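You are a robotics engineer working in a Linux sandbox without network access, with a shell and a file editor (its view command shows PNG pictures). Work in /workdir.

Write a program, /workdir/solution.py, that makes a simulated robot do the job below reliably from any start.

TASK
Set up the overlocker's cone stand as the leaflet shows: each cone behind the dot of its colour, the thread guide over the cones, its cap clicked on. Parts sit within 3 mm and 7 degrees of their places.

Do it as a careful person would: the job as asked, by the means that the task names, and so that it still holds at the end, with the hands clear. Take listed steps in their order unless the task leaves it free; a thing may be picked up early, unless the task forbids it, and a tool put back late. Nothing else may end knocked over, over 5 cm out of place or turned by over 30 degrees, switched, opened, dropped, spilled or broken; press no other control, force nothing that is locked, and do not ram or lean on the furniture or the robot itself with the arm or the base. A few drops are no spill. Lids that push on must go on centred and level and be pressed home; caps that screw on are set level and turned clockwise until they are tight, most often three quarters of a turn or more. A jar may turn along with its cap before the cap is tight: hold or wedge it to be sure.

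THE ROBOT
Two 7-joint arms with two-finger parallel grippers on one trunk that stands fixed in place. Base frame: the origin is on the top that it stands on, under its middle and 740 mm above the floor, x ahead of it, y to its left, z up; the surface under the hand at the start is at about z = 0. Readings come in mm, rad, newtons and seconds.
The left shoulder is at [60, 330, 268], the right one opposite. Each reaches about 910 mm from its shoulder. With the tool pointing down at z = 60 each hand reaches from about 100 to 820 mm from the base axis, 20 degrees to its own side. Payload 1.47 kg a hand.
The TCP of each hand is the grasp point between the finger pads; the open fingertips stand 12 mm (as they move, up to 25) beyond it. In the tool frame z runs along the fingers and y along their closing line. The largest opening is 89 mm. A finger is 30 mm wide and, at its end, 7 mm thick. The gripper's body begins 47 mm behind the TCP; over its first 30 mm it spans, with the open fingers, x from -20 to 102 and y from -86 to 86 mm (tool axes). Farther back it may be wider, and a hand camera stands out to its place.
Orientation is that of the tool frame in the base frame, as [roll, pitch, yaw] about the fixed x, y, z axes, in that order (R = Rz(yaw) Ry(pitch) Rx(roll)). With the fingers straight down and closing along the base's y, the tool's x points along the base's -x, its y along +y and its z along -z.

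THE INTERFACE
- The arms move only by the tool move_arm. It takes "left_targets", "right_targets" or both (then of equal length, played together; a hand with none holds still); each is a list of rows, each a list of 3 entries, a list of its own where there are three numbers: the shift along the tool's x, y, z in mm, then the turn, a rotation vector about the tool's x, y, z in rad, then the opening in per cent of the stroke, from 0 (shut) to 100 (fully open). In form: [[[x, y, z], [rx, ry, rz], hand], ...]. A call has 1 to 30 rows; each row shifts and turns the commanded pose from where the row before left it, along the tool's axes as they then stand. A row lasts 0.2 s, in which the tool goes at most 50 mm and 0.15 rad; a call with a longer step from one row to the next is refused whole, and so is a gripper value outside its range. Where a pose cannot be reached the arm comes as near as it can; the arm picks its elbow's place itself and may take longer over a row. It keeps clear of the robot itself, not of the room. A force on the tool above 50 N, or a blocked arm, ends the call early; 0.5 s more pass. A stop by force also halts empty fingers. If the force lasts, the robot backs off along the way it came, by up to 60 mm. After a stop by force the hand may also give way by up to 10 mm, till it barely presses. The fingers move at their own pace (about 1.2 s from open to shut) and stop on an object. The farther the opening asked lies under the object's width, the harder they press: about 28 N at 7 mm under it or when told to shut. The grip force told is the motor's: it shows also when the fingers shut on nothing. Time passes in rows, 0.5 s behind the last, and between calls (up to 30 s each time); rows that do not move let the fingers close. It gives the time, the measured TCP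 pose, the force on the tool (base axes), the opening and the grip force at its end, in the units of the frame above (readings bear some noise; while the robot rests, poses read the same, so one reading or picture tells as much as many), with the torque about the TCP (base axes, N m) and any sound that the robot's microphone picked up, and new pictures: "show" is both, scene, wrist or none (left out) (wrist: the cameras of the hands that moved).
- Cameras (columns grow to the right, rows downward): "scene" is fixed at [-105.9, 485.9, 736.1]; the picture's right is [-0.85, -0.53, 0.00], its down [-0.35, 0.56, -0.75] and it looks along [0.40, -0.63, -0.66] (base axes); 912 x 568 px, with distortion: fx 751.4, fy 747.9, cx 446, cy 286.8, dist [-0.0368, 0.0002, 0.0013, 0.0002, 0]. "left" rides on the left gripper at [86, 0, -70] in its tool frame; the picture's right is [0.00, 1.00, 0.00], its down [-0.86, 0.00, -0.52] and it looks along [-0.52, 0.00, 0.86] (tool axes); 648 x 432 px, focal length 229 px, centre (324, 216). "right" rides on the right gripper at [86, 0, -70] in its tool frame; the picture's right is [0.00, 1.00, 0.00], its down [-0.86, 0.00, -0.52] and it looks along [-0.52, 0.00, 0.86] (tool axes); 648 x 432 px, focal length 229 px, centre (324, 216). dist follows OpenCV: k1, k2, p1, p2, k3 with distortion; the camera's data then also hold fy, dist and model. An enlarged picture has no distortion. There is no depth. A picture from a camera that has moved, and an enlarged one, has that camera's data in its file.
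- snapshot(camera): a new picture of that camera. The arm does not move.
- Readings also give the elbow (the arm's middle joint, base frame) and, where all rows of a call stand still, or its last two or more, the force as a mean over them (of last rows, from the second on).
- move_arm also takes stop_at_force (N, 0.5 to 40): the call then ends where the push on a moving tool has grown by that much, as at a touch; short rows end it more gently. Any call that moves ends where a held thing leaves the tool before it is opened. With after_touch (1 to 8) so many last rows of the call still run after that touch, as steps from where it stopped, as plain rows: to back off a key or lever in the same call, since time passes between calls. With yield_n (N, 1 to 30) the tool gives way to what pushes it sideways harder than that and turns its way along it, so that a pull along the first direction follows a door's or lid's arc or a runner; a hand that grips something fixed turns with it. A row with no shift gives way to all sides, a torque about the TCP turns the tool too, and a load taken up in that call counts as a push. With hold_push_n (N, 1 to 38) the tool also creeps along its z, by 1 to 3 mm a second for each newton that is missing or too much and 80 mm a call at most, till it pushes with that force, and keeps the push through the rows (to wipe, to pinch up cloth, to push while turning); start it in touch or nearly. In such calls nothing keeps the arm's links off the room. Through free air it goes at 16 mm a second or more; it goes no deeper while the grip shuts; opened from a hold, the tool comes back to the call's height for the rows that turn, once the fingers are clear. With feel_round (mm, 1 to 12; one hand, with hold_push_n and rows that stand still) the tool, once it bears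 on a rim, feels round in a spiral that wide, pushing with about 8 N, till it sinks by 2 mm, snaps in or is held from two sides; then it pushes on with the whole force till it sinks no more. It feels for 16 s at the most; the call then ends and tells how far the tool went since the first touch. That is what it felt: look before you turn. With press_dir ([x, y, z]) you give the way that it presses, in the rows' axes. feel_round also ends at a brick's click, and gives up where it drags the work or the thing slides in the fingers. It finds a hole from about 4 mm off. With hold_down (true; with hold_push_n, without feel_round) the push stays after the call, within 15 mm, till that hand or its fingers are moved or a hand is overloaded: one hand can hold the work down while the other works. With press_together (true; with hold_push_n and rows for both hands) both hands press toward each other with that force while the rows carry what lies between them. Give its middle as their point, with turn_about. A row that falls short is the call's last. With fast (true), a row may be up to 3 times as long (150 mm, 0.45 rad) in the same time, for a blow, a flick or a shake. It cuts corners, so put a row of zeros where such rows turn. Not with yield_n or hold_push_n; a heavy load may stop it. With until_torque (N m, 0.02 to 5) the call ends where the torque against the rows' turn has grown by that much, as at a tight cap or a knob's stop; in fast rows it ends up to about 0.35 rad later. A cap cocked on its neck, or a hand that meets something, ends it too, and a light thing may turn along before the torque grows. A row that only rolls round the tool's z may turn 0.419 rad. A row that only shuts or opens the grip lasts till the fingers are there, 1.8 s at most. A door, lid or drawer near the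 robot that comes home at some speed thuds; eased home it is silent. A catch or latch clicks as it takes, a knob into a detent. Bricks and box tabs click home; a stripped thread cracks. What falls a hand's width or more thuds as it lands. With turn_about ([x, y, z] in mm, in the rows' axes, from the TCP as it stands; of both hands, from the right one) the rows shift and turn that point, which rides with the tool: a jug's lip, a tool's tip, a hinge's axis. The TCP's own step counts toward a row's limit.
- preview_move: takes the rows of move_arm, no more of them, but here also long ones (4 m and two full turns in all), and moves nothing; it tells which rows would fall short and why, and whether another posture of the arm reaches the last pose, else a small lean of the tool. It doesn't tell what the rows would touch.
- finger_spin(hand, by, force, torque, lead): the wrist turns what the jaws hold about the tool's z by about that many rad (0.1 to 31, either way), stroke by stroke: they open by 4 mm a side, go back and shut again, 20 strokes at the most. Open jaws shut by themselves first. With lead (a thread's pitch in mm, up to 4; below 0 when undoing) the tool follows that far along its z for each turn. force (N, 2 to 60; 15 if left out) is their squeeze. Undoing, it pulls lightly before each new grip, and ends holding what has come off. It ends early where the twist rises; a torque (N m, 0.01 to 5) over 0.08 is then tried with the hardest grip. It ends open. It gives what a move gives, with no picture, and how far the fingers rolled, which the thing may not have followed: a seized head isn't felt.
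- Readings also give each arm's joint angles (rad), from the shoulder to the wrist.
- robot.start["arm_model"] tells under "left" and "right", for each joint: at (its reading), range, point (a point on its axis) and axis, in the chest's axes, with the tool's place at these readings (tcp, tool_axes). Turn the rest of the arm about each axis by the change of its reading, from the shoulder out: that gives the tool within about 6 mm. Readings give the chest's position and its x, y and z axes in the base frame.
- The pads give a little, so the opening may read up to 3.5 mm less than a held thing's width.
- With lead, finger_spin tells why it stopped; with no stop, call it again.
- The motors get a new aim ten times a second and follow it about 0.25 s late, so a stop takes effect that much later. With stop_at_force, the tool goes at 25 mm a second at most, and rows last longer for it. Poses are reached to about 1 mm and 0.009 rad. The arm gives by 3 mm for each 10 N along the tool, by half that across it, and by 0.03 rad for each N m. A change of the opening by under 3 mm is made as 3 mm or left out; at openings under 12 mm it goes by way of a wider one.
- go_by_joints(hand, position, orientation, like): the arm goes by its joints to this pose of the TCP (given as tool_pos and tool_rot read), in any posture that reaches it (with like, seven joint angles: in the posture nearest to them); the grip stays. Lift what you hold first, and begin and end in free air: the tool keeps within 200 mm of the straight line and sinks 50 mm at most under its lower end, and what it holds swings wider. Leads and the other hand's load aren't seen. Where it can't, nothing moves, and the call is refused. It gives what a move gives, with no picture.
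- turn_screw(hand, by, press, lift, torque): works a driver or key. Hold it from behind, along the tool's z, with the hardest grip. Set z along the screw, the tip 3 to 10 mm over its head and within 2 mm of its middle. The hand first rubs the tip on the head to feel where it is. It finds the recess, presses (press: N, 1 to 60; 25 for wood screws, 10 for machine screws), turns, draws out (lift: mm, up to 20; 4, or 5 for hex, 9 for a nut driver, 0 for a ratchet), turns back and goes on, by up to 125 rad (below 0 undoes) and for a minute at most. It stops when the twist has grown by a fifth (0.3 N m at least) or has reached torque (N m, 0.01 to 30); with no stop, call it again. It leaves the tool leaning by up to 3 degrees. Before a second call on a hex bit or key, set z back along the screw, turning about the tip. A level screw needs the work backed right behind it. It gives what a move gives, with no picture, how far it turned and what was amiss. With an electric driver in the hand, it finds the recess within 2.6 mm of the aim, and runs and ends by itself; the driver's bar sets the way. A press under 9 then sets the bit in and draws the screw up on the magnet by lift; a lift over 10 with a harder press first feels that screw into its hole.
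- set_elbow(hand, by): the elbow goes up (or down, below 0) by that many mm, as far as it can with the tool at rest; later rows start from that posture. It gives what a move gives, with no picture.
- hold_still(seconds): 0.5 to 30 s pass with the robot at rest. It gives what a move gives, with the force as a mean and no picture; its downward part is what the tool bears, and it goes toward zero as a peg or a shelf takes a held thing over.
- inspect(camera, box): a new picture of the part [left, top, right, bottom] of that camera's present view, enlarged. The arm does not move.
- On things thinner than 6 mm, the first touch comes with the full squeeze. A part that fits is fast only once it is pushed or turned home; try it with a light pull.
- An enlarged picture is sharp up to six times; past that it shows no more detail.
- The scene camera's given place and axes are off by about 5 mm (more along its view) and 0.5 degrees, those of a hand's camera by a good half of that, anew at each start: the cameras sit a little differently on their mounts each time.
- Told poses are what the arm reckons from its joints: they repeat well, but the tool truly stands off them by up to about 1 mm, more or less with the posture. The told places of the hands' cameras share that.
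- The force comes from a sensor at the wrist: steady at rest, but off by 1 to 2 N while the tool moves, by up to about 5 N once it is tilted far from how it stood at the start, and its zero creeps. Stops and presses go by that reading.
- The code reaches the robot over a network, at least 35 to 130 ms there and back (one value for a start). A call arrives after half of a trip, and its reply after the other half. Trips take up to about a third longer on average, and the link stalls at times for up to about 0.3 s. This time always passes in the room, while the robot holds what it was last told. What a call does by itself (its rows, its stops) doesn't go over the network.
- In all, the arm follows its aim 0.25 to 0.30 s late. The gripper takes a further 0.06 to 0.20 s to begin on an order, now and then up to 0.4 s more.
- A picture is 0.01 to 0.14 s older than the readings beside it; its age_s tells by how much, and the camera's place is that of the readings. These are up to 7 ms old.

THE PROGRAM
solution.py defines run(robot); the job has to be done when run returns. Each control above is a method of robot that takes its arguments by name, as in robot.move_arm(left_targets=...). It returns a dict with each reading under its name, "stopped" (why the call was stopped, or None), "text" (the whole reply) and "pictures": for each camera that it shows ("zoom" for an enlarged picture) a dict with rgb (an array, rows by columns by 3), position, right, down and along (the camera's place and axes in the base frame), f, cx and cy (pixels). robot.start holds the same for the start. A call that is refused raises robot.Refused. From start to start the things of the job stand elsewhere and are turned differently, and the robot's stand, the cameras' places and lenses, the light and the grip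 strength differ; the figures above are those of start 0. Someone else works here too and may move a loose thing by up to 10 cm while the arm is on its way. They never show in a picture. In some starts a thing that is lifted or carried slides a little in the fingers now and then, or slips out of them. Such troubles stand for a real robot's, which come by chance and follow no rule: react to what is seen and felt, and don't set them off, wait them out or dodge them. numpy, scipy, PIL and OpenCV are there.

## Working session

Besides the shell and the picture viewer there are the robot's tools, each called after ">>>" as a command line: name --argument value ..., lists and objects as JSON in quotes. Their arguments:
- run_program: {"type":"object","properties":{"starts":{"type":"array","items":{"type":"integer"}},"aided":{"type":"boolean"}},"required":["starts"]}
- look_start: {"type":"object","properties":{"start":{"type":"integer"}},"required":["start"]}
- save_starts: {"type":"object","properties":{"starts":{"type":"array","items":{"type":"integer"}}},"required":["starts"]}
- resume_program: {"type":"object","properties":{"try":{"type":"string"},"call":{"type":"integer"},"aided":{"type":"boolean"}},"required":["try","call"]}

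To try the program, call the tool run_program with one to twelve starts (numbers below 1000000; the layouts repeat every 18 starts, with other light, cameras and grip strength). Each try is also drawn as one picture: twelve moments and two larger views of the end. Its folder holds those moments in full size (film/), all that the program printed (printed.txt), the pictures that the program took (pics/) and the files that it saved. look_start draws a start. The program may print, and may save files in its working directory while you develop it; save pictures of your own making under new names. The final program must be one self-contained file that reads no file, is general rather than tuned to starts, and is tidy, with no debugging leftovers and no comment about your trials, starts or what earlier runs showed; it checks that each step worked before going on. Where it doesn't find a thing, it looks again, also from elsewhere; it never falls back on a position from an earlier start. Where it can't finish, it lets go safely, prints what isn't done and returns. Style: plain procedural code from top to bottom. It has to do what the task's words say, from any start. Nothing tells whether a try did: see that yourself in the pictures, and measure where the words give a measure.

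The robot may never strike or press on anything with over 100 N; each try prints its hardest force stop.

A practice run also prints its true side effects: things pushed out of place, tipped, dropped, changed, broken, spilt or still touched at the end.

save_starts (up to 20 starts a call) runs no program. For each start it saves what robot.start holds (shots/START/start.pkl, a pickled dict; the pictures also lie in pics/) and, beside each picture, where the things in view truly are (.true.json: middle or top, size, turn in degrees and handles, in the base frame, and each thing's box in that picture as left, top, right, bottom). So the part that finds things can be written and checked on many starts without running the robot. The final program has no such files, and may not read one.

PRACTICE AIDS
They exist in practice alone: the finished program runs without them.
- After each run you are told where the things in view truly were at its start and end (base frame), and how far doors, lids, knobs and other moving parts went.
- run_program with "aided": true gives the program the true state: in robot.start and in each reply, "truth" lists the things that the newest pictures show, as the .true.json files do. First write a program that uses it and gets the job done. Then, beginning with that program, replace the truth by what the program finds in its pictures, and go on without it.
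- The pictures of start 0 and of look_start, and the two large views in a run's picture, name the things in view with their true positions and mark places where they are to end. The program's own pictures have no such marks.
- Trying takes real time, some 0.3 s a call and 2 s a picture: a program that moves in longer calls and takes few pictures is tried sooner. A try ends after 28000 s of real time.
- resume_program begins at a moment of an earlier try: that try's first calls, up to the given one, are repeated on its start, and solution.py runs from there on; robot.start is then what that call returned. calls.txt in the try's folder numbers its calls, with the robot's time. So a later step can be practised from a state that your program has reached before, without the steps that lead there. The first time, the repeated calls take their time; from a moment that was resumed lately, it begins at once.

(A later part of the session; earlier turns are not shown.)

```bash
cd /workdir && wc -l src/*.py && cat src/a_parts.py src/b_motion.py
```

```text
  197 src/a_parts.py
  227 src/b_motion.py
  187 src/c1_fit.py
  219 src/c2_find.py
  244 src/c3_look.py
  166 src/d_plan.py
  275 src/e_job.py
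   47 src/z_dev.py
   36 src/z_rec.py
 1598 total
"""Sets up the overlocker's cone stand in the order of its leaflet.

Every part goes through the same round: find it with a hand camera, measure it from close by,
take it, measure it in the fingers, measure its seat, ease it in by feel, and look at the result.
Lengths are in mm and angles in rad. A pose is a 4 x 4 matrix in the base frame; a part's own
frame has its origin in the middle of its foot and z along its axis.
"""
from itertools import permutations
from types import SimpleNamespace

import cv2
import numpy as np
from scipy.optimize import least_squares
from scipy.spatial import ConvexHull, KDTree
from scipy.spatial.transform import Rotation


class Mishap(Exception):
    """A move or a check went wrong; the step is taken up again from a fresh look."""


# ---------------------------------------------------------------- poses

def shift(x=0.0, y=0.0, z=0.0):
    pose = np.eye(4)
    pose[:3, 3] = x, y, z
    return pose


def turn(x=0.0, y=0.0, z=0.0):
    pose = np.eye(4)
    pose[:3, :3] = cv2.Rodrigues(np.array([x, y, z], float))[0]
    return pose


def inverse(pose):
    return np.linalg.inv(pose)


def moved(pose, points):
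    return np.asarray(points, float) @ pose[:3, :3].T + pose[:3, 3]


def unit(vector):
    return vector / (np.linalg.norm(vector, axis=-1, keepdims=True) + 1e-9)


def wrapped(angle):
    return (angle + np.pi) % (2 * np.pi) - np.pi


def apart(one, other):
    """The level distance between two poses."""
    return np.linalg.norm(one[:2, 3] - other[:2, 3])


def lean(pose):
    return np.arccos(np.clip(pose[2, 2], -1, 1))


def heading(pose):
    return np.arctan2(-pose[0, 1], pose[1, 1])


# ---------------------------------------------------------------- the parts

def disc(radius, z, x=0.0, y=0.0):
    angles = np.linspace(0, 2 * np.pi, 40, endpoint=False)
    return np.c_[x + radius * np.cos(angles), y + radius * np.sin(angles), np.full(40, z)]


def oblong(length, width, z, x=0.0, y=0.0):
    corners = np.array([[1, 1], [-1, 1], [-1, -1], [1, -1]]) * [length / 2, width / 2] + [x, y]
    return np.c_[corners, np.full(4, z)]


def turned(*profile):
    """A convex round body from (radius, height) pairs."""
    return [disc(radius, z) for radius, z in profile]


def block(length, width, bottom, top, x=0.0, y=0.0):
    return [oblong(length, width, bottom, x, y), oblong(length, width, top, x, y)]


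PLATE = 22.0                                # thickness of the stand's base plate
SLOTS = (-114.0, -38.0, 38.0, 114.0)        # the pins' places along the plate
DOT = -40.0                                 # from a pin to its coloured dot
SOCKET = 50.0                               # from the row of pins to the mast
RACK = (-78.0, -26.0, 26.0, 78.0)           # the pins' places along their rack
COLOURS = ('red', 'blue', 'green', 'yellow')

# Each shape is a list of convex bodies from the bottom up, each with the edges on its end faces.
SHAPES = {
    'mat': [(block(278, 858, 0, 9), [oblong(278, 858, 9)])],
    'plate': [(block(90, 304, 0, PLATE, -9),
               [oblong(90, 304, PLATE, -9)] + [disc(radius, PLATE, x, y) for radius, x in ((4.3, 0), (7, DOT))
                                               for y in SLOTS]),
              (block(31.5, 35, 0, 40, 51.75), [oblong(31.5, 35, 40, 51.75), oblong(14.6, 14.6, 40, SOCKET)])],
    'rack': [(block(30, 200, 0, 21), [oblong(30, 200, 21)] + [disc(4.4, 21, 0, y) for y in RACK])],
    'low block': [(block(28, 28, 0, 24), [oblong(28, 28, 24)])],
    'tall block': [(block(28, 28, 0, 31), [oblong(28, 28, 31)])],
    'pin': [(turned((2.8, 0), (3.95, 1.8), (3.95, 98.2), (2.8, 100)), [disc(2.8, 0), disc(2.8, 100)])],
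    'felt': [(turned((26, 0), (26.9, 1), (26.9, 9), (26, 10)), [disc(26, 10), disc(5.9, 10)])],
    'holder': [(turned((21, 0), (16.9, 33.6), (13, 38)), [disc(21, 0), disc(6.5, 0), disc(13, 38), disc(4.45, 38)])],
    'cone': [(turned((26.4, 0), (28.9, 15.5), (20.8, 97.4), (17.4, 102)), []),
             (turned((12.9, 102), (11.75, 112)), [disc(11.75, 112), disc(8.6, 112)])],
    'thick mast': [(block(14, 14, 0, 135), []),
                   (block(18, 18, 135, 165), [oblong(18, 18, 165), oblong(10.6, 10.6, 165)])],
    'thin mast': [(block(10, 10, 0, 85), []),
                  (block(18, 18, 85, 89), [oblong(18, 18, 89)]),
                  (block(10, 10, 89, 102), []),
                  (turned((4, 102), (4, 112), (2.65, 114)), [disc(2.65, 114)])],
    'guide': [(block(14, 248, 2, 10, -50), [oblong(14, 248, 10, -50)]),
              (block(32, 13, 2, 10, -27), []),
              (block(22, 22, 0, 14), [oblong(22, 22, 14), oblong(10.6, 10.6, 14)])],
    'cap': [(turned((11.8, 0), (11.8, 17.5), (9.7, 20)), [disc(11.8, 0), disc(4.2, 0), disc(11.8, 17.5), disc(9.7, 20)])],
}

# How a part is handled. height: its length; sides: in how many ways it fits (0 if it is round);
# tips: where on it the fingertips go; width: what it measures there; waist and girth: the same when it
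# is found lying; wide or narrow, and squeeze: the openings before and in the grip; depth: how far it
# slides from the mouth of its seat to the bottom; short: how far above the bottom it is let go;
# gap: from how high the seat shows past it.
HANDLING = {
    'pin': SimpleNamespace(height=100, sides=0, tips=56, width=8, waist=30, girth=8,
                           wide=30, narrow=15, squeeze=0, depth=18, short=0, gap=30),
    'felt': SimpleNamespace(height=10, sides=0, tips=2.5, width=50, waist=2.5, girth=50,
                            wide=68, narrow=60, squeeze=49, depth=82, short=14, gap=55),
    'holder': SimpleNamespace(height=38, sides=0, tips=14, width=38, waist=8, girth=38,
                              wide=56, narrow=48, squeeze=0, depth=72, short=0, gap=50),
    'cone': SimpleNamespace(height=112, sides=0, tips=76, width=46, waist=52, girth=49,
                            wide=66, narrow=57, squeeze=0, depth=72, short=0, gap=85),
    'thick mast': SimpleNamespace(height=165, sides=4, tips=137, width=18, waist=78, girth=14,
                                  wide=40, narrow=24, squeeze=0, depth=31.7, short=0, gap=60),
    'thin mast': SimpleNamespace(height=114, sides=4, tips=92, width=10, waist=33, girth=14,
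                                 wide=32, narrow=18, squeeze=0, depth=27, short=0, gap=45),
    'guide': SimpleNamespace(height=14, sides=1, tips=2, width=22, waist=2, girth=22,
                             wide=44, narrow=28, squeeze=0, depth=25, short=0, gap=45),
    'cap': SimpleNamespace(height=20, sides=0, tips=5, width=24, waist=2, girth=23,
                           wide=42, narrow=30, squeeze=0, depth=11, short=0, gap=35),
}
STANDS_ALONE = ('felt', 'holder', 'cone', 'cap')
RESTS_ON = {'pin': 'plate', 'felt': 'pin', 'holder': 'pin', 'cone': 'pin',
            'thick mast': 'plate', 'thin mast': 'thick mast', 'guide': 'thin mast', 'cap': 'guide'}
FOOT = {'pin': 4, 'felt': 18, 'holder': 28, 'cone': 28,         # how high over the foot of what it rests on
        'thick mast': 8.3, 'thin mast': 138, 'guide': 89, 'cap': 14}


def thing(kind, pose, colour=None):
    return SimpleNamespace(kind=kind, pose=pose, colour=colour, score=0.0)


def middle(item):
    """The middle of a thing's main body."""
    return moved(item.pose, np.vstack(SHAPES[item.kind][0][0]).mean(axis=0))


def forget(job, item):
    job.things = [other for other in job.things if other is not item]


def like_things(job):
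    """The loose parts of the kind that is wanted now."""
    return [item for item in job.things if (item.kind, item.colour) == job.wanted]


def seat_of(job, kind, slot):
    """Where a part's foot belongs."""
    if RESTS_ON[kind] == 'plate':
        return job.plate.pose @ (shift(0, SLOTS[slot], FOOT[kind]) if kind == 'pin' else shift(SOCKET, 0, FOOT[kind]))
    return job.fitted[RESTS_ON[kind], slot].pose @ shift(z=FOOT[kind])


def along_edges(ring, spacing):
    """Points along a closed line, at most about `spacing` from each other."""
    sides = np.roll(ring, -1, axis=0) - ring
    counts = np.ceil(np.linalg.norm(sides, axis=1) / spacing).astype(int)
    side = np.repeat(np.arange(len(ring)), counts)
    share = (np.arange(len(side)) - (np.cumsum(counts) - counts)[side]) / counts[side]
    return ring[side] + share[:, None] * sides[side]


def skin(kind):
    """Points all over a shape's sides, for keeping clear of it."""
    points = []
    for rings, _ in SHAPES[kind]:
        for low, high in zip(rings, rings[1:]):
            for ring in np.linspace(low, high, 2 + int((high[0, 2] - low[0, 2]) / 12)):
                points.append(along_edges(ring, 8) if len(ring) == 4 else ring[::2])
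    return np.vstack(points)


SKINS = {kind: skin(kind) for kind in SHAPES}
CORNERS = {kind: np.vstack([ring for rings, _ in shape for ring in rings]) for kind, shape in SHAPES.items()}


# ---------------------------------------------------------------- moving the arms

SHOULDERS = {'left': np.array([60.0, 330.0, 268.0]), 'right': np.array([60.0, -330.0, 268.0])}
FEET = {'left': (60.0, 330.0), 'right': (60.0, -330.0), 'trunk': (0.0, 0.0)}
OUTWARD = {'left': 1, 'right': -1}
OTHER = {'left': 'right', 'right': 'left'}
UPPER_ARM, FOREARM, WRIST_OFFSET, HAND_LENGTH = 297.7, 351.2, 76.0, 247.0
STROKE = 89.2
BULGES = np.array([[90, 0, -80], [0, 65, -40], [0, -65, -40], [-37, 0, -110]])      # camera, knuckles, back
DOWN = turn(y=np.pi)                        # fingers straight down, closing along the base's y


def fingertips(opening):
    """How far the fingertips stand beyond the TCP."""
    return np.sqrt(55 ** 2 - (opening / 2 - 8.2) ** 2) - 30


def bearing(hand, pose):
    return np.arctan2(pose[1, 3] - SHOULDERS[hand][1], pose[0, 3] - SHOULDERS[hand][0])


def radius(hand, pose):
    return np.linalg.norm(pose[:2, 3] - SHOULDERS[hand][:2])


def around(hand, angle, distance, z, twist):
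    """A downward tool pose given about the arm's own axis; twist 0 has the camera on the inside."""
    return shift(*SHOULDERS[hand][:2], z) @ turn(z=angle) @ shift(distance) @ turn(z=twist) @ DOWN


def posture(hand, tool, flipped):
    """The arm with its elbow up at this tool pose, or None if it is too near a limit there.

    With the wrist flipped over, the hand gets close to the arm's own base but less far out.
    """
    if np.linalg.norm(moved(tool, BULGES)[:, :2] - FEET[hand], axis=1).min() < 97:
        return None
    axis = tool[:3, 2]
    back = tool[:3, 3] - HAND_LENGTH * axis - SHOULDERS[hand]
    forearm = unit(back * [1, 1, 0])
    for _ in range(5):
        wrist = back + (1 if flipped else -1) * WRIST_OFFSET * unit(forearm - forearm @ axis * axis)
        span = np.linalg.norm(wrist)
        if not 172 < span < 632:
            return None
        q1 = np.arctan2(wrist[1], wrist[0])
        q2 = (np.arctan2(np.hypot(*wrist[:2]), wrist[2]) - 0.1773
              - np.arccos((UPPER_ARM ** 2 + span ** 2 - FOREARM ** 2) / (2 * UPPER_ARM * span)))
        q4 = np.arccos((span ** 2 - UPPER_ARM ** 2 - FOREARM ** 2) / (2 * UPPER_ARM * FOREARM)) + 0.4
        frame = (turn(z=q1) @ turn(y=q2 + q4))[:3, :3]
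        forearm = frame[:, 2]
    rest = frame.T @ tool[:3, :3] * [-1, -1, 1]
    mirror = -OUTWARD[hand]
    q5 = mirror * np.arctan2(rest[1, 2], rest[0, 2])
    q6 = np.arccos(np.clip(rest[2, 2], -1, 1))
    q7 = mirror * np.arctan2(rest[2, 1], -rest[2, 0])
    if flipped:
        if not -1.2 < q5 < 0.25 or q6 > 1.6:
            return None
        q5, q6, q7 = min(q5 + np.pi, 2.85), -q6, wrapped(q7 + np.pi)
    if abs(q7) > (2.75 if flipped else 2.85) or abs(q5) > 2.85 or not 0.15 < abs(q6) < 2.6 or abs(q1) > 2.6:
        return None
    return SimpleNamespace(angles=[mirror * q1, q2, 0, q4, q5, q6, q7], span=span,
                           wrist=wrist + SHOULDERS[hand], forearm=forearm)


def tool_pose(job, hand):
    pose = shift(*job.now[hand + '_tool_pos'])
    pose[:3, :3] = Rotation.from_euler('xyz', job.now[hand + '_tool_rot']).as_matrix()
    return pose


def command(job, hand, control, /, **arguments):
    """Runs one control that moves an arm, and returns why it stopped early ('' if it did not)."""
    job.now = control(**arguments)
    stopped = job.now['stopped'] or ''
    job.heard += ' ' + str(job.now.get('heard', ''))
    job.aim[hand] = tool_pose(job, hand)
    if 'left the tool' in stopped and job.held:
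        raise Mishap('it slipped out of the fingers')
    if 'out of reach' in job.now['text']:
        raise Mishap(f'the {hand} arm fell short')
    return stopped


def rows_to(job, hand, goal, step):
    """Equal rows that lead straight from the commanded pose to the goal."""
    start = job.aim[hand]
    way = start[:3, :3].T @ (goal[:3, 3] - start[:3, 3])
    spin = Rotation.from_matrix(start[:3, :3].T @ goal[:3, :3]).as_rotvec()
    count = 1 + int(max(np.linalg.norm(way) / step, np.linalg.norm(spin) / 0.14))
    return [[(turn(*spin * i / count)[:3, :3].T @ way / count).tolist(), (spin / count).tolist(),
             min(100.0, job.opening[hand] / STROKE * 100)] for i in range(count)]


def line(job, hand, goal, step=45, touch=None):
    """Moves straight to the goal. With `touch` (N) it ends at a contact, and then returns True."""
    start = job.aim[hand]
    rows = rows_to(job, hand, goal, step)
    guard = {'stop_at_force': touch} if touch else {}
    for first in range(0, len(rows), 30):
        stopped = command(job, hand, job.robot.move_arm, **{hand + '_targets': rows[first:first + 30]}, **guard)
        if stopped and not touch:
            raise Mishap('the hand met something on its way')
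        if stopped:
            if "row's line" in stopped:
                way = unit(goal[:3, 3] - start[:3, 3])
                reached = start[:3, 3] + way * ((job.aim[hand][:3, 3] - start[:3, 3]) @ way)
                job.aim[hand] = shift(*reached - goal[:3, 3]) @ goal
            return True
    if np.linalg.norm(job.aim[hand][:3, 3] - goal[:3, 3]) < 2.5:
        job.aim[hand] = goal
    return False


def in_reach(job, hand, goal):
    rows = rows_to(job, hand, goal, 45)
    return 'every row is in reach' in job.robot.preview_move(**{hand + '_targets': rows})['text']


def set_fingers(job, hand, opening):
    aim = job.aim[hand]
    job.opening[hand] = opening
    command(job, hand, job.robot.move_arm, **{hand + '_targets': rows_to(job, hand, aim, 1)})
    job.aim[hand] = aim


def press(job, hand, seat, force, seconds=1.2, **options):
    """Pushes down along a seat's axis."""
    rows = rows_to(job, hand, job.aim[hand], 1) * round(seconds / 0.2)
    way = -seat[:3, 2] @ job.aim[hand][:3, :3]
    if way[2] < 0.98:
        options['press_dir'] = way.tolist()
    command(job, hand, job.robot.move_arm, **{hand + '_targets': rows}, hold_push_n=force, **options)


def arc(hand, start, goal, flipped, count):
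    """Poses on the way round the arm's own axis, with the wrist rolling through its free range."""
    ends = []
    for pose in (start, goal):
        twist = heading(pose) - bearing(hand, pose)
        place = [bearing(hand, pose), radius(hand, pose), pose[2, 3], wrapped(twist) if flipped else twist % (2 * np.pi)]
        slant = inverse(around(hand, *place)) @ pose
        ends.append(np.r_[place, Rotation.from_matrix(slant[:3, :3]).as_rotvec()])
    return [around(hand, *place[:4]) @ turn(*place[4:]) for place in np.linspace(*ends, count + 1)[1:]]


def by_joints(job, hand, goal, flipped):
    """Goes to a pose by the joints, which also puts the elbow back up. Returns False if it cannot."""
    arm = posture(hand, goal, flipped)
    if arm is None:
        return False
    try:
        stopped = command(job, hand, job.robot.go_by_joints, hand=hand, position=goal[:3, 3].tolist(),
                          orientation=Rotation.from_matrix(goal[:3, :3]).as_euler('xyz').tolist(),
                          like=[float(angle) for angle in arm.angles])
    except job.robot.Refused:
        return False
    if stopped:
        raise Mishap('the arm met something on its way')
    job.aim[hand] = goal
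    return True


def leaning(hand, pose):
    """The pose leant sideways, which takes a flipped wrist off its limit."""
    angle = bearing(hand, pose)
    place = shift(*pose[:3, 3])
    return place @ turn(*0.2 * OUTWARD[hand] * np.array([np.cos(angle), np.sin(angle), 0])) @ inverse(place) @ pose


def swing(job, hand, goal, flipped):
    """Goes to a pose through free air: by the joints, or else in short legs, some of them by rows."""
    legs = 1 + int(abs(bearing(hand, goal) - bearing(hand, job.aim[hand])) / 1.4)
    if all(by_joints(job, hand, pose, flipped) for pose in arc(hand, job.aim[hand], goal, flipped, legs)):
        return
    way = arc(hand, job.aim[hand], goal, flipped, 3)
    if flipped and is_flipped(job, hand):
        way = [leaning(hand, pose) for pose in [job.aim[hand]] + way] + [goal]
    for pose in way:
        if not by_joints(job, hand, pose, flipped):
            if flipped == is_flipped(job, hand) and in_reach(job, hand, pose):
                line(job, hand, pose)
            elif pose is way[-1]:
                raise Mishap(f'the {hand} arm cannot go there')


def is_flipped(job, hand):
    return job.now[hand + '_joint angles'][5] < 0


def raised(job, tool, hang=25.0):
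    """The tool lifted till what hangs under it passes over everything."""
    return shift(z=job.tallest + 55 + hang - tool[2, 3]) @ tool


def rise(job, hand, hang=25.0):
    """Lifts the hand straight up, or aslant where the arm cannot."""
    high = raised(job, job.aim[hand], hang)
    if high[2, 3] > job.aim[hand][2, 3] + 5:
        outward = unit(high[:2, 3] - FEET[hand])
        goals = (shift(*size * outward) @ high for size in (0, 25, -25, 80, -80))
        line(job, hand, next((goal for goal in goals if in_reach(job, hand, goal)), high))


def sideways(job, hand):
    """The nearer of the two twists that suit the wrist both ways round."""
    twist = wrapped(heading(job.aim[hand]) - bearing(hand, job.aim[hand]))
    return np.pi / 2 if twist > 0 else -np.pi / 2


def park(job, hand):
    swing(job, hand, around(hand, 1.3 * OUTWARD[hand], 450, 330, sideways(job, hand)), is_flipped(job, hand))


def travel(job, hand, goal, flipped):
    """Brings a raised hand to another raised pose, after the other arm has made way."""
    for other in job.at_work - {hand}:
        park(job, other)
    job.at_work = {hand}
    if flipped != is_flipped(job, hand):
        open_air = around(hand, np.clip(bearing(hand, goal), -0.7, 0.7), 330, 370, sideways(job, hand))
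        swing(job, hand, open_air, not flipped)
        swing(job, hand, open_air, flipped)
    swing(job, hand, goal, flipped)
```

```bash
cd /workdir && cat src/c1_fit.py src/c2_find.py
```

```text
# ---------------------------------------------------------------- fitting a shape to pictures

BODIES = {kind: [np.unique(ConvexHull(np.vstack([ring[::1 + len(ring) // 40] for ring in rings])).equations.round(4), axis=0)
                 for rings, _ in shape] for kind, shape in SHAPES.items()}


def project(view, points):
    """The pixels where points show, and how many pixels make a millimetre there."""
    local = (points - view.camera[:3, 3]) @ view.camera[:3, :3]
    scale = view.f / np.maximum(local[..., 2:], 5)
    return local[..., :2] * scale + view.centre, scale[..., 0]


def sample(image, pixels):
    return cv2.remap(image, pixels.astype(np.float32), None, cv2.INTER_LINEAR)


def blot(mask, pixels):
    cv2.fillConvexPoly(mask, cv2.convexHull(pixels.round().astype(np.int32)), 0)


def view_of(job, hand, reply):
    """A hand camera's picture, with where it was taken from and which of it is clear of the hand."""
    picture = reply['pictures'].get('zoom') or reply['pictures'][hand]
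    camera = shift(*picture['position'])
    camera[:3, :3] = np.c_[picture['right'], picture['down'], picture['along']]
    view = SimpleNamespace(hand=hand, camera=camera @ job.mounts[hand], f=picture['f'], rgb=picture['rgb'],
                           centre=np.array([picture['cx'], picture['cy']]) - 0.5, edges={}, tints={},
                           clear=np.pad(np.ones(np.subtract(picture['rgb'].shape[:2], 6), np.float32), 3))
    half = job.now[hand + '_grip_width'] / 2
    finger = np.vstack([oblong(31, 10, fingertips(2 * half) + 1, 0, half + 4.5),
                        oblong(33, 26, -25, 0, half + 12.5), oblong(33, 26, -60, 0, half + 12.5)])
    knuckle = np.vstack([oblong(38, 24, -12, 0, half + 16), oblong(38, half + 30, -60, 0, half / 2 + 35)])
    palm = np.vstack(block(72, 130, -80, -46, -4))
    for corners in (finger, finger * [1, -1, 1], knuckle, knuckle * [1, -1, 1], palm):
        blot(view.clear, project(view, moved(tool_pose(job, hand), corners))[0])
    return view


def is_behind(eye, points, pose, planes):
    """Which of the points a convex body hides from the eye."""
    heights = moved(inverse(pose), np.vstack([eye, points])) @ planes[:, :3].T + planes[:, 3] + 0.25
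    start, end = heights[0], heights[1:]
    crossing = start / (start - end + 1e-9)
    enters = np.where(start > 0, np.where(end > 0, 2, crossing), 0).max(axis=1)
    leaves = np.where((start <= 0) & (end > 0), crossing, 1).min(axis=1)
    return enters < leaves


def in_sight(view, points, items):
    """Which of the points are in the picture and hidden neither by the hand nor by these things."""
    pixels, _ = project(view, points)
    seen = sample(view.clear, pixels[None])[0] > 0.5
    low, high = pixels[seen].min(axis=0, initial=1e6), pixels[seen].max(axis=0, initial=-1e6)
    for item in items:
        covered, _ = project(view, moved(item.pose, CORNERS[item.kind]))
        if (covered.min(axis=0) < high).all() and (covered.max(axis=0) > low).all():
            for planes in BODIES[item.kind]:
                seen[seen] = ~is_behind(view.camera[:3, 3], points[seen], item.pose, planes)
    return seen


def outline(view, item, others):
    """Points on the edges that a thing shows in a picture, and the pixel directions across these edges."""
    lines = []
    for rings, edges in SHAPES[item.kind]:
        corners = np.vstack(rings)
        pixels, _ = project(view, moved(item.pose, corners))
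        lines += [corners[cv2.convexHull(pixels.astype(np.float32), returnPoints=False)[:, 0]]] + edges
    lines = [moved(item.pose, along_edges(line, max(2.5, np.ptp(CORNERS[item.kind]) / 100))) for line in lines]
    starts, ends = np.vstack(lines), np.vstack([np.roll(line, -1, axis=0) for line in lines])
    seen = in_sight(view, (starts + ends) / 2, [item] + others)
    along = unit(project(view, ends[seen])[0] - project(view, starts[seen])[0])
    return (starts + ends)[seen] / 2, along[:, ::-1] * [1, -1]


def edge_strength(view, blur, pixels, across):
    """How clearly, from 0 to 1, the picture changes in the direction `across` at each row of pixels."""
    blur = round(max(1.0, blur))
    if blur not in view.edges:
        smooth = cv2.GaussianBlur(view.rgb + np.float32(12), (0, 0), blur)
        level = cv2.GaussianBlur(smooth, (0, 0), 2 * blur)
        red, green, blue = np.moveaxis((cv2.Sobel(smooth, -1, 1, 0) + 1j * cv2.Sobel(smooth, -1, 0, 1)) / level, 2, 0)
        squares = (0.3 * blur) ** 2 * ((red + green + blue) ** 2 / 9 + 2 * (red - green) ** 2 + 2 * (blue - green) ** 2)
        view.edges[blur] = np.dstack([squares.real, squares.imag]).astype(np.float32)
    doubled = np.c_[across[:, 0] ** 2 - across[:, 1] ** 2, 2 * across[:, 0] * across[:, 1]]
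    step = np.sqrt(np.maximum(0, np.einsum('ijk,ik->ij', sample(view.edges[blur], pixels), doubled)))
    return step / (step + 0.1)


def match_edges(view, item, others, reach):
    """Pairs the thing's outline with the nearest edges of the picture, up to `reach` mm away.

    Gives the points, the normals of the planes through the eye that they should lie in, and the
    weights of these pairs; None where the thing is out of sight.
    """
    points, across = outline(view, item, others)
    if len(points) < 8:
        return None
    pixels, scale = project(view, points)
    steps = np.linspace(-1, 1, 25)
    probes = pixels[:, None] + across[:, None] * (np.maximum(reach * scale, 1.5)[:, None] * steps)[..., None]
    strength = edge_strength(view, np.median(scale) * reach / 7, probes, across)
    peaks = (strength >= np.roll(strength, 1, axis=1)) & (strength >= np.roll(strength, -1, axis=1))
    merit = (strength * peaks * np.exp(-steps ** 2))[:, 1:-1]
    found = probes[np.arange(len(points)), merit.argmax(axis=1) + 1]
    normals = np.c_[across, -np.sum(across * (found - view.centre), axis=1) / view.f] @ view.camera[:3, :3].T
    return SimpleNamespace(view=view, points=points, normals=normals, weights=merit.max(axis=1),
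                           noise=np.maximum(reach / 4, 0.5 / scale))


def misfit(match, motion):
    """The weighted gaps between matched edges once the thing has moved; wild ones count for little."""
    gaps = np.sum((moved(motion, match.points) - match.view.camera[:3, 3]) * match.normals, axis=1) / match.noise
    return match.weights * gaps / np.sqrt(1 + gaps ** 2 / 2) * np.sqrt(min(1, 60 / len(gaps)))


def change_in(frame, change):
    """The motion in the base frame for a shift and a turn in this frame's axes."""
    return frame @ shift(*change[:3]) @ turn(*change[3:]) @ inverse(frame)


def scan(views, item, others, frame, span):
    """Shifts the thing, by up to `span` along the frame's axes, to where its outline meets most edges."""
    step = max(1.2, max(span) / (8 if min(span) else 12))
    grid = np.stack(np.meshgrid(*[step * np.arange(-(size // step), size // step + 1) for size in span]), axis=-1)
    shifts = grid.reshape(-1, 3) @ frame[:3, :3].T
    score = -0.03 * np.linalg.norm(shifts, axis=1) / max(span)
    for view in views:
        points, across = outline(view, item, others)
        if len(points) >= 8:
            few = slice(None, None, 1 + len(points) // 200)
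            pixels, scale = project(view, points[few, None] + shifts)
            score += edge_strength(view, 0.5 * step * np.median(scale), pixels, across[few]).mean(axis=0)
    item.pose = shift(*shifts[score.argmax()]) @ item.pose


def fit(views, item, others, frame, slack, span=None):
    """Moves the thing so that its outline lies on the pictures' edges. Returns how well it does, 0 to 1.

    `slack` tells how far off the thing's pose is likely to be, as shifts along and turns about the
    axes of `frame`; `span` asks for a wider search first.
    """
    guess = item.pose
    if span:
        scan(views, item, others, frame, span)
    frame = item.pose @ inverse(guess) @ frame
    start, slack, amounts = item.pose, np.array(slack, float), np.zeros(6)
    for reach in (4, 2.5, 2.5, 1.5, 1.0, 0.7):
        matches = [match for view in views for match in [match_edges(view, item, others, reach)] if match]
        if not matches:
            return 0.0
        undo = start @ inverse(item.pose)

        def residuals(amounts):
            motion = change_in(frame, amounts * slack) @ undo
            return np.concatenate([misfit(match, motion) for match in matches] + [amounts])

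        amounts = least_squares(residuals, amounts, method='lm', max_nfev=40).x
        item.pose = change_in(frame, amounts * slack) @ start
    return np.concatenate([match.weights for match in matches]).mean()


def calibrate(job, hand, views):
    """Works out how a camera really sits on its mount, from its pictures of the plate from all round."""
    for span in (18, 5):
        sights = []
        for view in views:
            seen = thing('plate', job.plate.pose)
            if fit([view], seen, [], seen.pose, (5, 5, 10, 0.01, 0.01, 0.01), (span, span, span)) > 0.33:
                sights.append((match_edges(view, seen, [], 1.5), inverse(seen.pose)))

        def poses(amounts):
            return (change_in(np.eye(4), amounts[:6] * (4, 4, 10, 0.006, 0.006, 0.006)),
                    change_in(job.plate.pose, amounts[6:] * (8, 8, 0, 0, 0, 0.03)) @ job.plate.pose)

        def residuals(amounts):
            mount, pose = poses(amounts)
            return np.concatenate([misfit(match, match.view.camera @ inverse(match.view.camera @ mount) @ pose @ undo)
                                   for match, undo in sights] + [amounts])

        mount, job.plate.pose = poses(least_squares(residuals, np.zeros(12)).x)
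        job.mounts[hand] = job.mounts[hand] @ mount
        for view in views:
            view.camera = view.camera @ mount


# ---------------------------------------------------------------- finding things by their colour

CELL = 3.0                                  # the table is searched in squares of this size

# The lowest and the highest redness, blueness and brightness of each tint, against white.
TINTS = {
    'white': ((-0.13, -0.07, -0.65), (0.07, 0.18, 9)),
    'steel': ((-0.14, -0.07, -1.4), (0.1, 0.25, 9)),
    'dark': ((-0.14, -0.11, -9), (0.14, 0.3, -0.55)),
    'olive': ((-0.45, -0.26, -9), (-0.15, 0, -0.1)),
    'table': ((0.01, -0.35, -9), (0.2, -0.06, 9)),
    'wood': ((0.12, -0.55, -9), (0.33, -0.18, 9)),
    'orange': ((0.27, -9, -9), (0.8, -0.3, 9)),
    'red': ((0.85, -0.3, -9), (9, 9, 9)),
    'blue': ((-0.7, 0.45, -9), (0.2, 9, 9)),
    'green': ((-9, -9, -9), (-0.6, 0, 9)),
    'yellow': ((0, -9, -9), (0.31, -0.8, 9)),
}
TINT_OF = {'mat': 'olive', 'plate': 'white', 'rack': 'wood', 'low block': 'wood', 'tall block': 'wood',
           'pin': 'steel', 'felt': 'dark', 'holder': 'orange', 'thick mast': 'steel', 'thin mast': 'steel',
           'guide': 'white', 'cap': 'dark'}

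# By how much a thing may be tipped over when it is at rest.
RESTS = {'pin': [1.571], 'holder': [0, 1.692, np.pi], 'cone': [0, 1.669], 'thick mast': [1.556],
         'thin mast': [1.524], 'cap': [0, 1.571, np.pi]}
TILTS = list(disc(0.35, 0)[::8])


def log_colours(rgb):
    """Redness, blueness and brightness, such that a change of light only adds a constant."""
    red, green, blue = np.moveaxis(np.log(rgb + np.float32(4)), -1, 0)
    return np.stack([red - green, blue - green, green], axis=-1)


def balance(job, hand, views):
    """Learns what white looks like in one camera: as the lightest patches that are not burnt out."""
    pixels = np.vstack([view.rgb[:len(view.rgb) // 2].reshape(-1, 3) for view in views])
    pixels = pixels[pixels.max(axis=1) < 250]
    lightness = pixels.min(axis=1)
    job.whites[hand] = np.median(log_colours(pixels[lightness >= np.percentile(lightness, 97)]), axis=0)
    for view in views:
        view.tints = {}


def tinted(job, view, tint):
    """1 where the picture has this tint. Steel also has to stand out from what it lies on."""
    if tint not in view.tints:
        colours = log_colours(cv2.GaussianBlur(view.rgb, (0, 0), 0.7))
        mask = cv2.inRange(colours - job.whites[view.hand], *np.array(TINTS[tint], float)) > 0
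        if tint == 'steel':
            background = log_colours(cv2.medianBlur(view.rgb, 1 + 2 * int(view.f / 12)))
            mask &= np.linalg.norm((colours - background) * [1, 1, 0.8], axis=2) > 0.1
        view.tints[tint] = mask.astype(np.float32)
    return view.tints[tint]


def ground(job, points):
    """The height of the table, or of the mat or the plate, under these points."""
    heights = np.zeros(points.shape[:-1])
    for item in job.built:
        if item.kind in ('mat', 'plate'):
            (low, high), _ = SHAPES[item.kind][0]
            level = moved(inverse(item.pose), points)[..., :2]
            inside = ((level > low[2, :2]) & (level < low[0, :2])).all(axis=-1)
            heights[inside] = np.maximum(heights[inside], item.pose[2, 3] + high[0, 2])
    return heights


def ground_grid(job, low, high):
    """Points all over the ground between two corners."""
    x, y = np.meshgrid(np.arange(low[0], high[0], CELL), np.arange(low[1], high[1], CELL))
    grid = np.dstack([x, y, np.zeros_like(x)])
    grid[..., 2] = ground(job, grid)
    return grid


def votes(job, views, grid, tint, heights, known=()):
    """For each point of the grid, the share of the pictures that show the tint at all these heights over it."""
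    total, weight = np.zeros((2, *grid.shape[:2]), np.float32)
    for view in views:
        clear = view.clear.copy()
        for item in known:
            for rings, _ in SHAPES[item.kind]:
                blot(clear, project(view, moved(item.pose, np.vstack(rings)))[0])
        spots = [project(view, grid + [0, 0, height]) for height in heights]
        seen = np.min([sample(clear, pixels) for pixels, _ in spots], axis=0) * spots[0][1] ** 2
        total += seen * np.min([sample(tinted(job, view, tint), pixels) for pixels, _ in spots], axis=0)
        weight += seen
    return total / (weight + 0.02)


def is_open_table(job, point):
    return (cv2.pointPolygonTest(job.table, point[:2], False) > 0
            and all(np.linalg.norm(point[:2] - foot) > 75 for foot in FEET.values())
            and np.linalg.norm(job.clutter[:, :2] - point[:2], axis=1).min(initial=99) > 15)


def resting(kind, tip):
    """The pose of a thing that rests tipped over by this angle, with its main body over the origin."""
    pose = turn(y=tip) @ shift(*-np.vstack(SHAPES[kind][0][0]).mean(axis=0))
    return shift(z=-moved(pose, CORNERS[kind])[:, 2].min()) @ pose


def is_round(kind, pose):
    """Whether a thing in this pose looks the same however it is turned about the vertical."""
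    return len(SHAPES[kind][0][0][0]) > 4 and bool(abs(pose[2, 2]) > 0.8)


def hunches(job, views, grid, kind, tint, tip, count):
    """The poses in which a thing's footprint best covers patches of its tint on the table."""
    rest = resting(kind, tip)
    bodies = [moved(rest, np.vstack(rings)) for rings, _ in SHAPES[kind]]
    size, height = np.linalg.norm(np.vstack(bodies)[:, :2], axis=1).max(), bodies[0][:, 2].max()
    known = [item for item in job.things + job.built if item.kind in HANDLING or item.kind == 'rack']
    shares = votes(job, views, grid, tint, [0.2 * height, 0.85 * height] if height > 30 else [0.8 * height], known)
    half = int(size / CELL) + 5
    yaws, flips = ([0], [0]) if is_round(kind, rest) else (np.arange(0, np.pi, min(0.26, 8 / size)), [0, np.pi])
    best, best_yaw = np.zeros((2, *shares.shape), np.float32)
    for yaw in yaws:
        free = np.ones((2 * half + 1, 2 * half + 1), np.float32)
        for body in bodies:
            blot(free, moved(turn(z=yaw), body)[:, :2] / CELL + half)
        footprint, margin = 1 - free, free - cv2.erode(free, np.ones((7, 7)))
        kernel = footprint / footprint.sum() - margin / margin.sum()
        score = cv2.filter2D(shares, -1, kernel, borderType=cv2.BORDER_CONSTANT)
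        best_yaw[score > best], best = yaw, np.maximum(best, score)
    peaks = np.argwhere((best == cv2.dilate(best, np.ones((11, 11)))) & (best > 0.12))
    peaks = [tuple(peak) for peak in peaks if is_open_table(job, grid[tuple(peak)])]
    return [shift(*grid[peak]) @ turn(z=best_yaw[peak] + flip) @ rest
            for peak in sorted(peaks, key=lambda peak: -best[peak])[:count] for flip in flips]


def homes(job, kind):
    """The holes that a pin or a mast can stand in."""
    if kind == 'pin':
        return [item.pose @ shift(0, y) for item in job.built if item.kind == 'rack' for y in RACK]
    if 'mast' in kind:
        return [item.pose for item in job.built if 'block' in item.kind]
    return []


def beside(job, item):
    """Everything that is known but this thing, and but the mat, which hides nothing."""
    return [other for other in job.things + job.built if other is not item and other.kind != 'mat']


def inner_points(item):
    corners = moved(item.pose, np.vstack([along_edges(ring, 20)[::1 + len(ring) // 10]
                                          for ring in SHAPES[item.kind][0][0]]))
    return np.vstack([middle(item) + share * (corners - middle(item)) for share in (0.5, 0.8)])


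def best_views(job, views, item):
    """The few pictures that show a thing largest."""
    points = inner_points(item)
    merits = [in_sight(view, points, beside(job, item)).mean() * project(view, middle(item))[1] for view in views]
    return [views[index] for index in np.argsort(merits)[::-1][:4] if merits[index] > 0.3 * max(merits)]


def fill(job, views, item):
    """How much of a thing shows its tint, 0 to 1; 1 where the pictures show too little of it to tell."""
    points = inner_points(item)
    shown = [sample(tinted(job, view, item.colour or TINT_OF[item.kind]), project(view, points)[0][None])[0]
             [in_sight(view, points, beside(job, item))] for view in views]
    shown = np.concatenate(shown + [[]])
    return shown.mean() if len(shown) > 0.6 * len(points) else 1.0


def settle(job, views, item, span):
    """Fits a thing at the height and the lean that it is thought to have."""
    spin = 0.1 * (not is_round(item.kind, item.pose))
    item.score = fit(views, item, beside(job, item), shift(*middle(item)), (3, 3, 0.4, 0.008, 0.008, spin), (span, span, 0))


def unsettle(job, views, item, tilts):
    """Tries whether a thing rests on something instead, starting from each tilt; it takes a clearly better fit."""
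    spin = 0.1 * (not is_round(item.kind, item.pose))
    centre, start, to_beat = shift(*middle(item)), item.pose, item.score + 0.03
    for tilt in tilts:
        trial = thing(item.kind, centre @ turn(*tilt) @ inverse(centre) @ start)
        score = fit(views, trial, beside(job, item), centre, (3, 3, 4, 0.15, 0.15, spin), (10, 10, 14 * (len(views) > 1)))
        if score > to_beat:
            item.pose, item.score, to_beat = trial.pose, score, score


def overlap(item, other):
    return np.linalg.norm(middle(item) - middle(other)) < (25 if item.kind == other.kind else 10)


def find(job, views, grid, kind, colour=None, wanted=1, places=()):
    """Up to `wanted` things of one kind that the pictures show and that are not known yet.

    They are looked for at the given places, and, until enough are found, all over the grid.
    """
    known = [item for item in job.things + job.built if (item.kind in HANDLING) == (kind in HANDLING)]
    found = []
    for anywhere in (False, True):
        poses = places if not anywhere else [
            pose for tip in RESTS.get(kind, [0])
            for pose in hunches(job, views, grid, kind, colour or TINT_OF[kind], tip, wanted + 2)]
        trials = [thing(kind, pose, colour) for pose in poses]
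        shown = [(item, best_views(job, views, item)) for item in trials]
        for item, near in shown:
            settle(job, near, item, 12)
        for item, near in shown if anywhere and kind in HANDLING else []:
            if not any(other.score > 0.52 and overlap(item, other) for other in trials):
                unsettle(job, near, item, [(0, 0, 0)] + TILTS * is_round(kind, item.pose))
        for item, near in shown:
            item.score *= 0.7 ** sum(overlap(item, other) and item.pose[:3, 2] @ other.pose[:3, 2] > 0.85
                                     for other in job.refuted)
            item.score *= 1 if TINT_OF.get(kind) == 'steel' else np.sqrt(fill(job, near, item))
        for item in sorted(trials, key=lambda item: -item.score):
            if item.score > (0.3 if kind in HANDLING else 0.12) and not any(overlap(item, other) for other in known + found):
                found.append(item)
        if len(found) >= wanted:
            break
    return found[:wanted]
```

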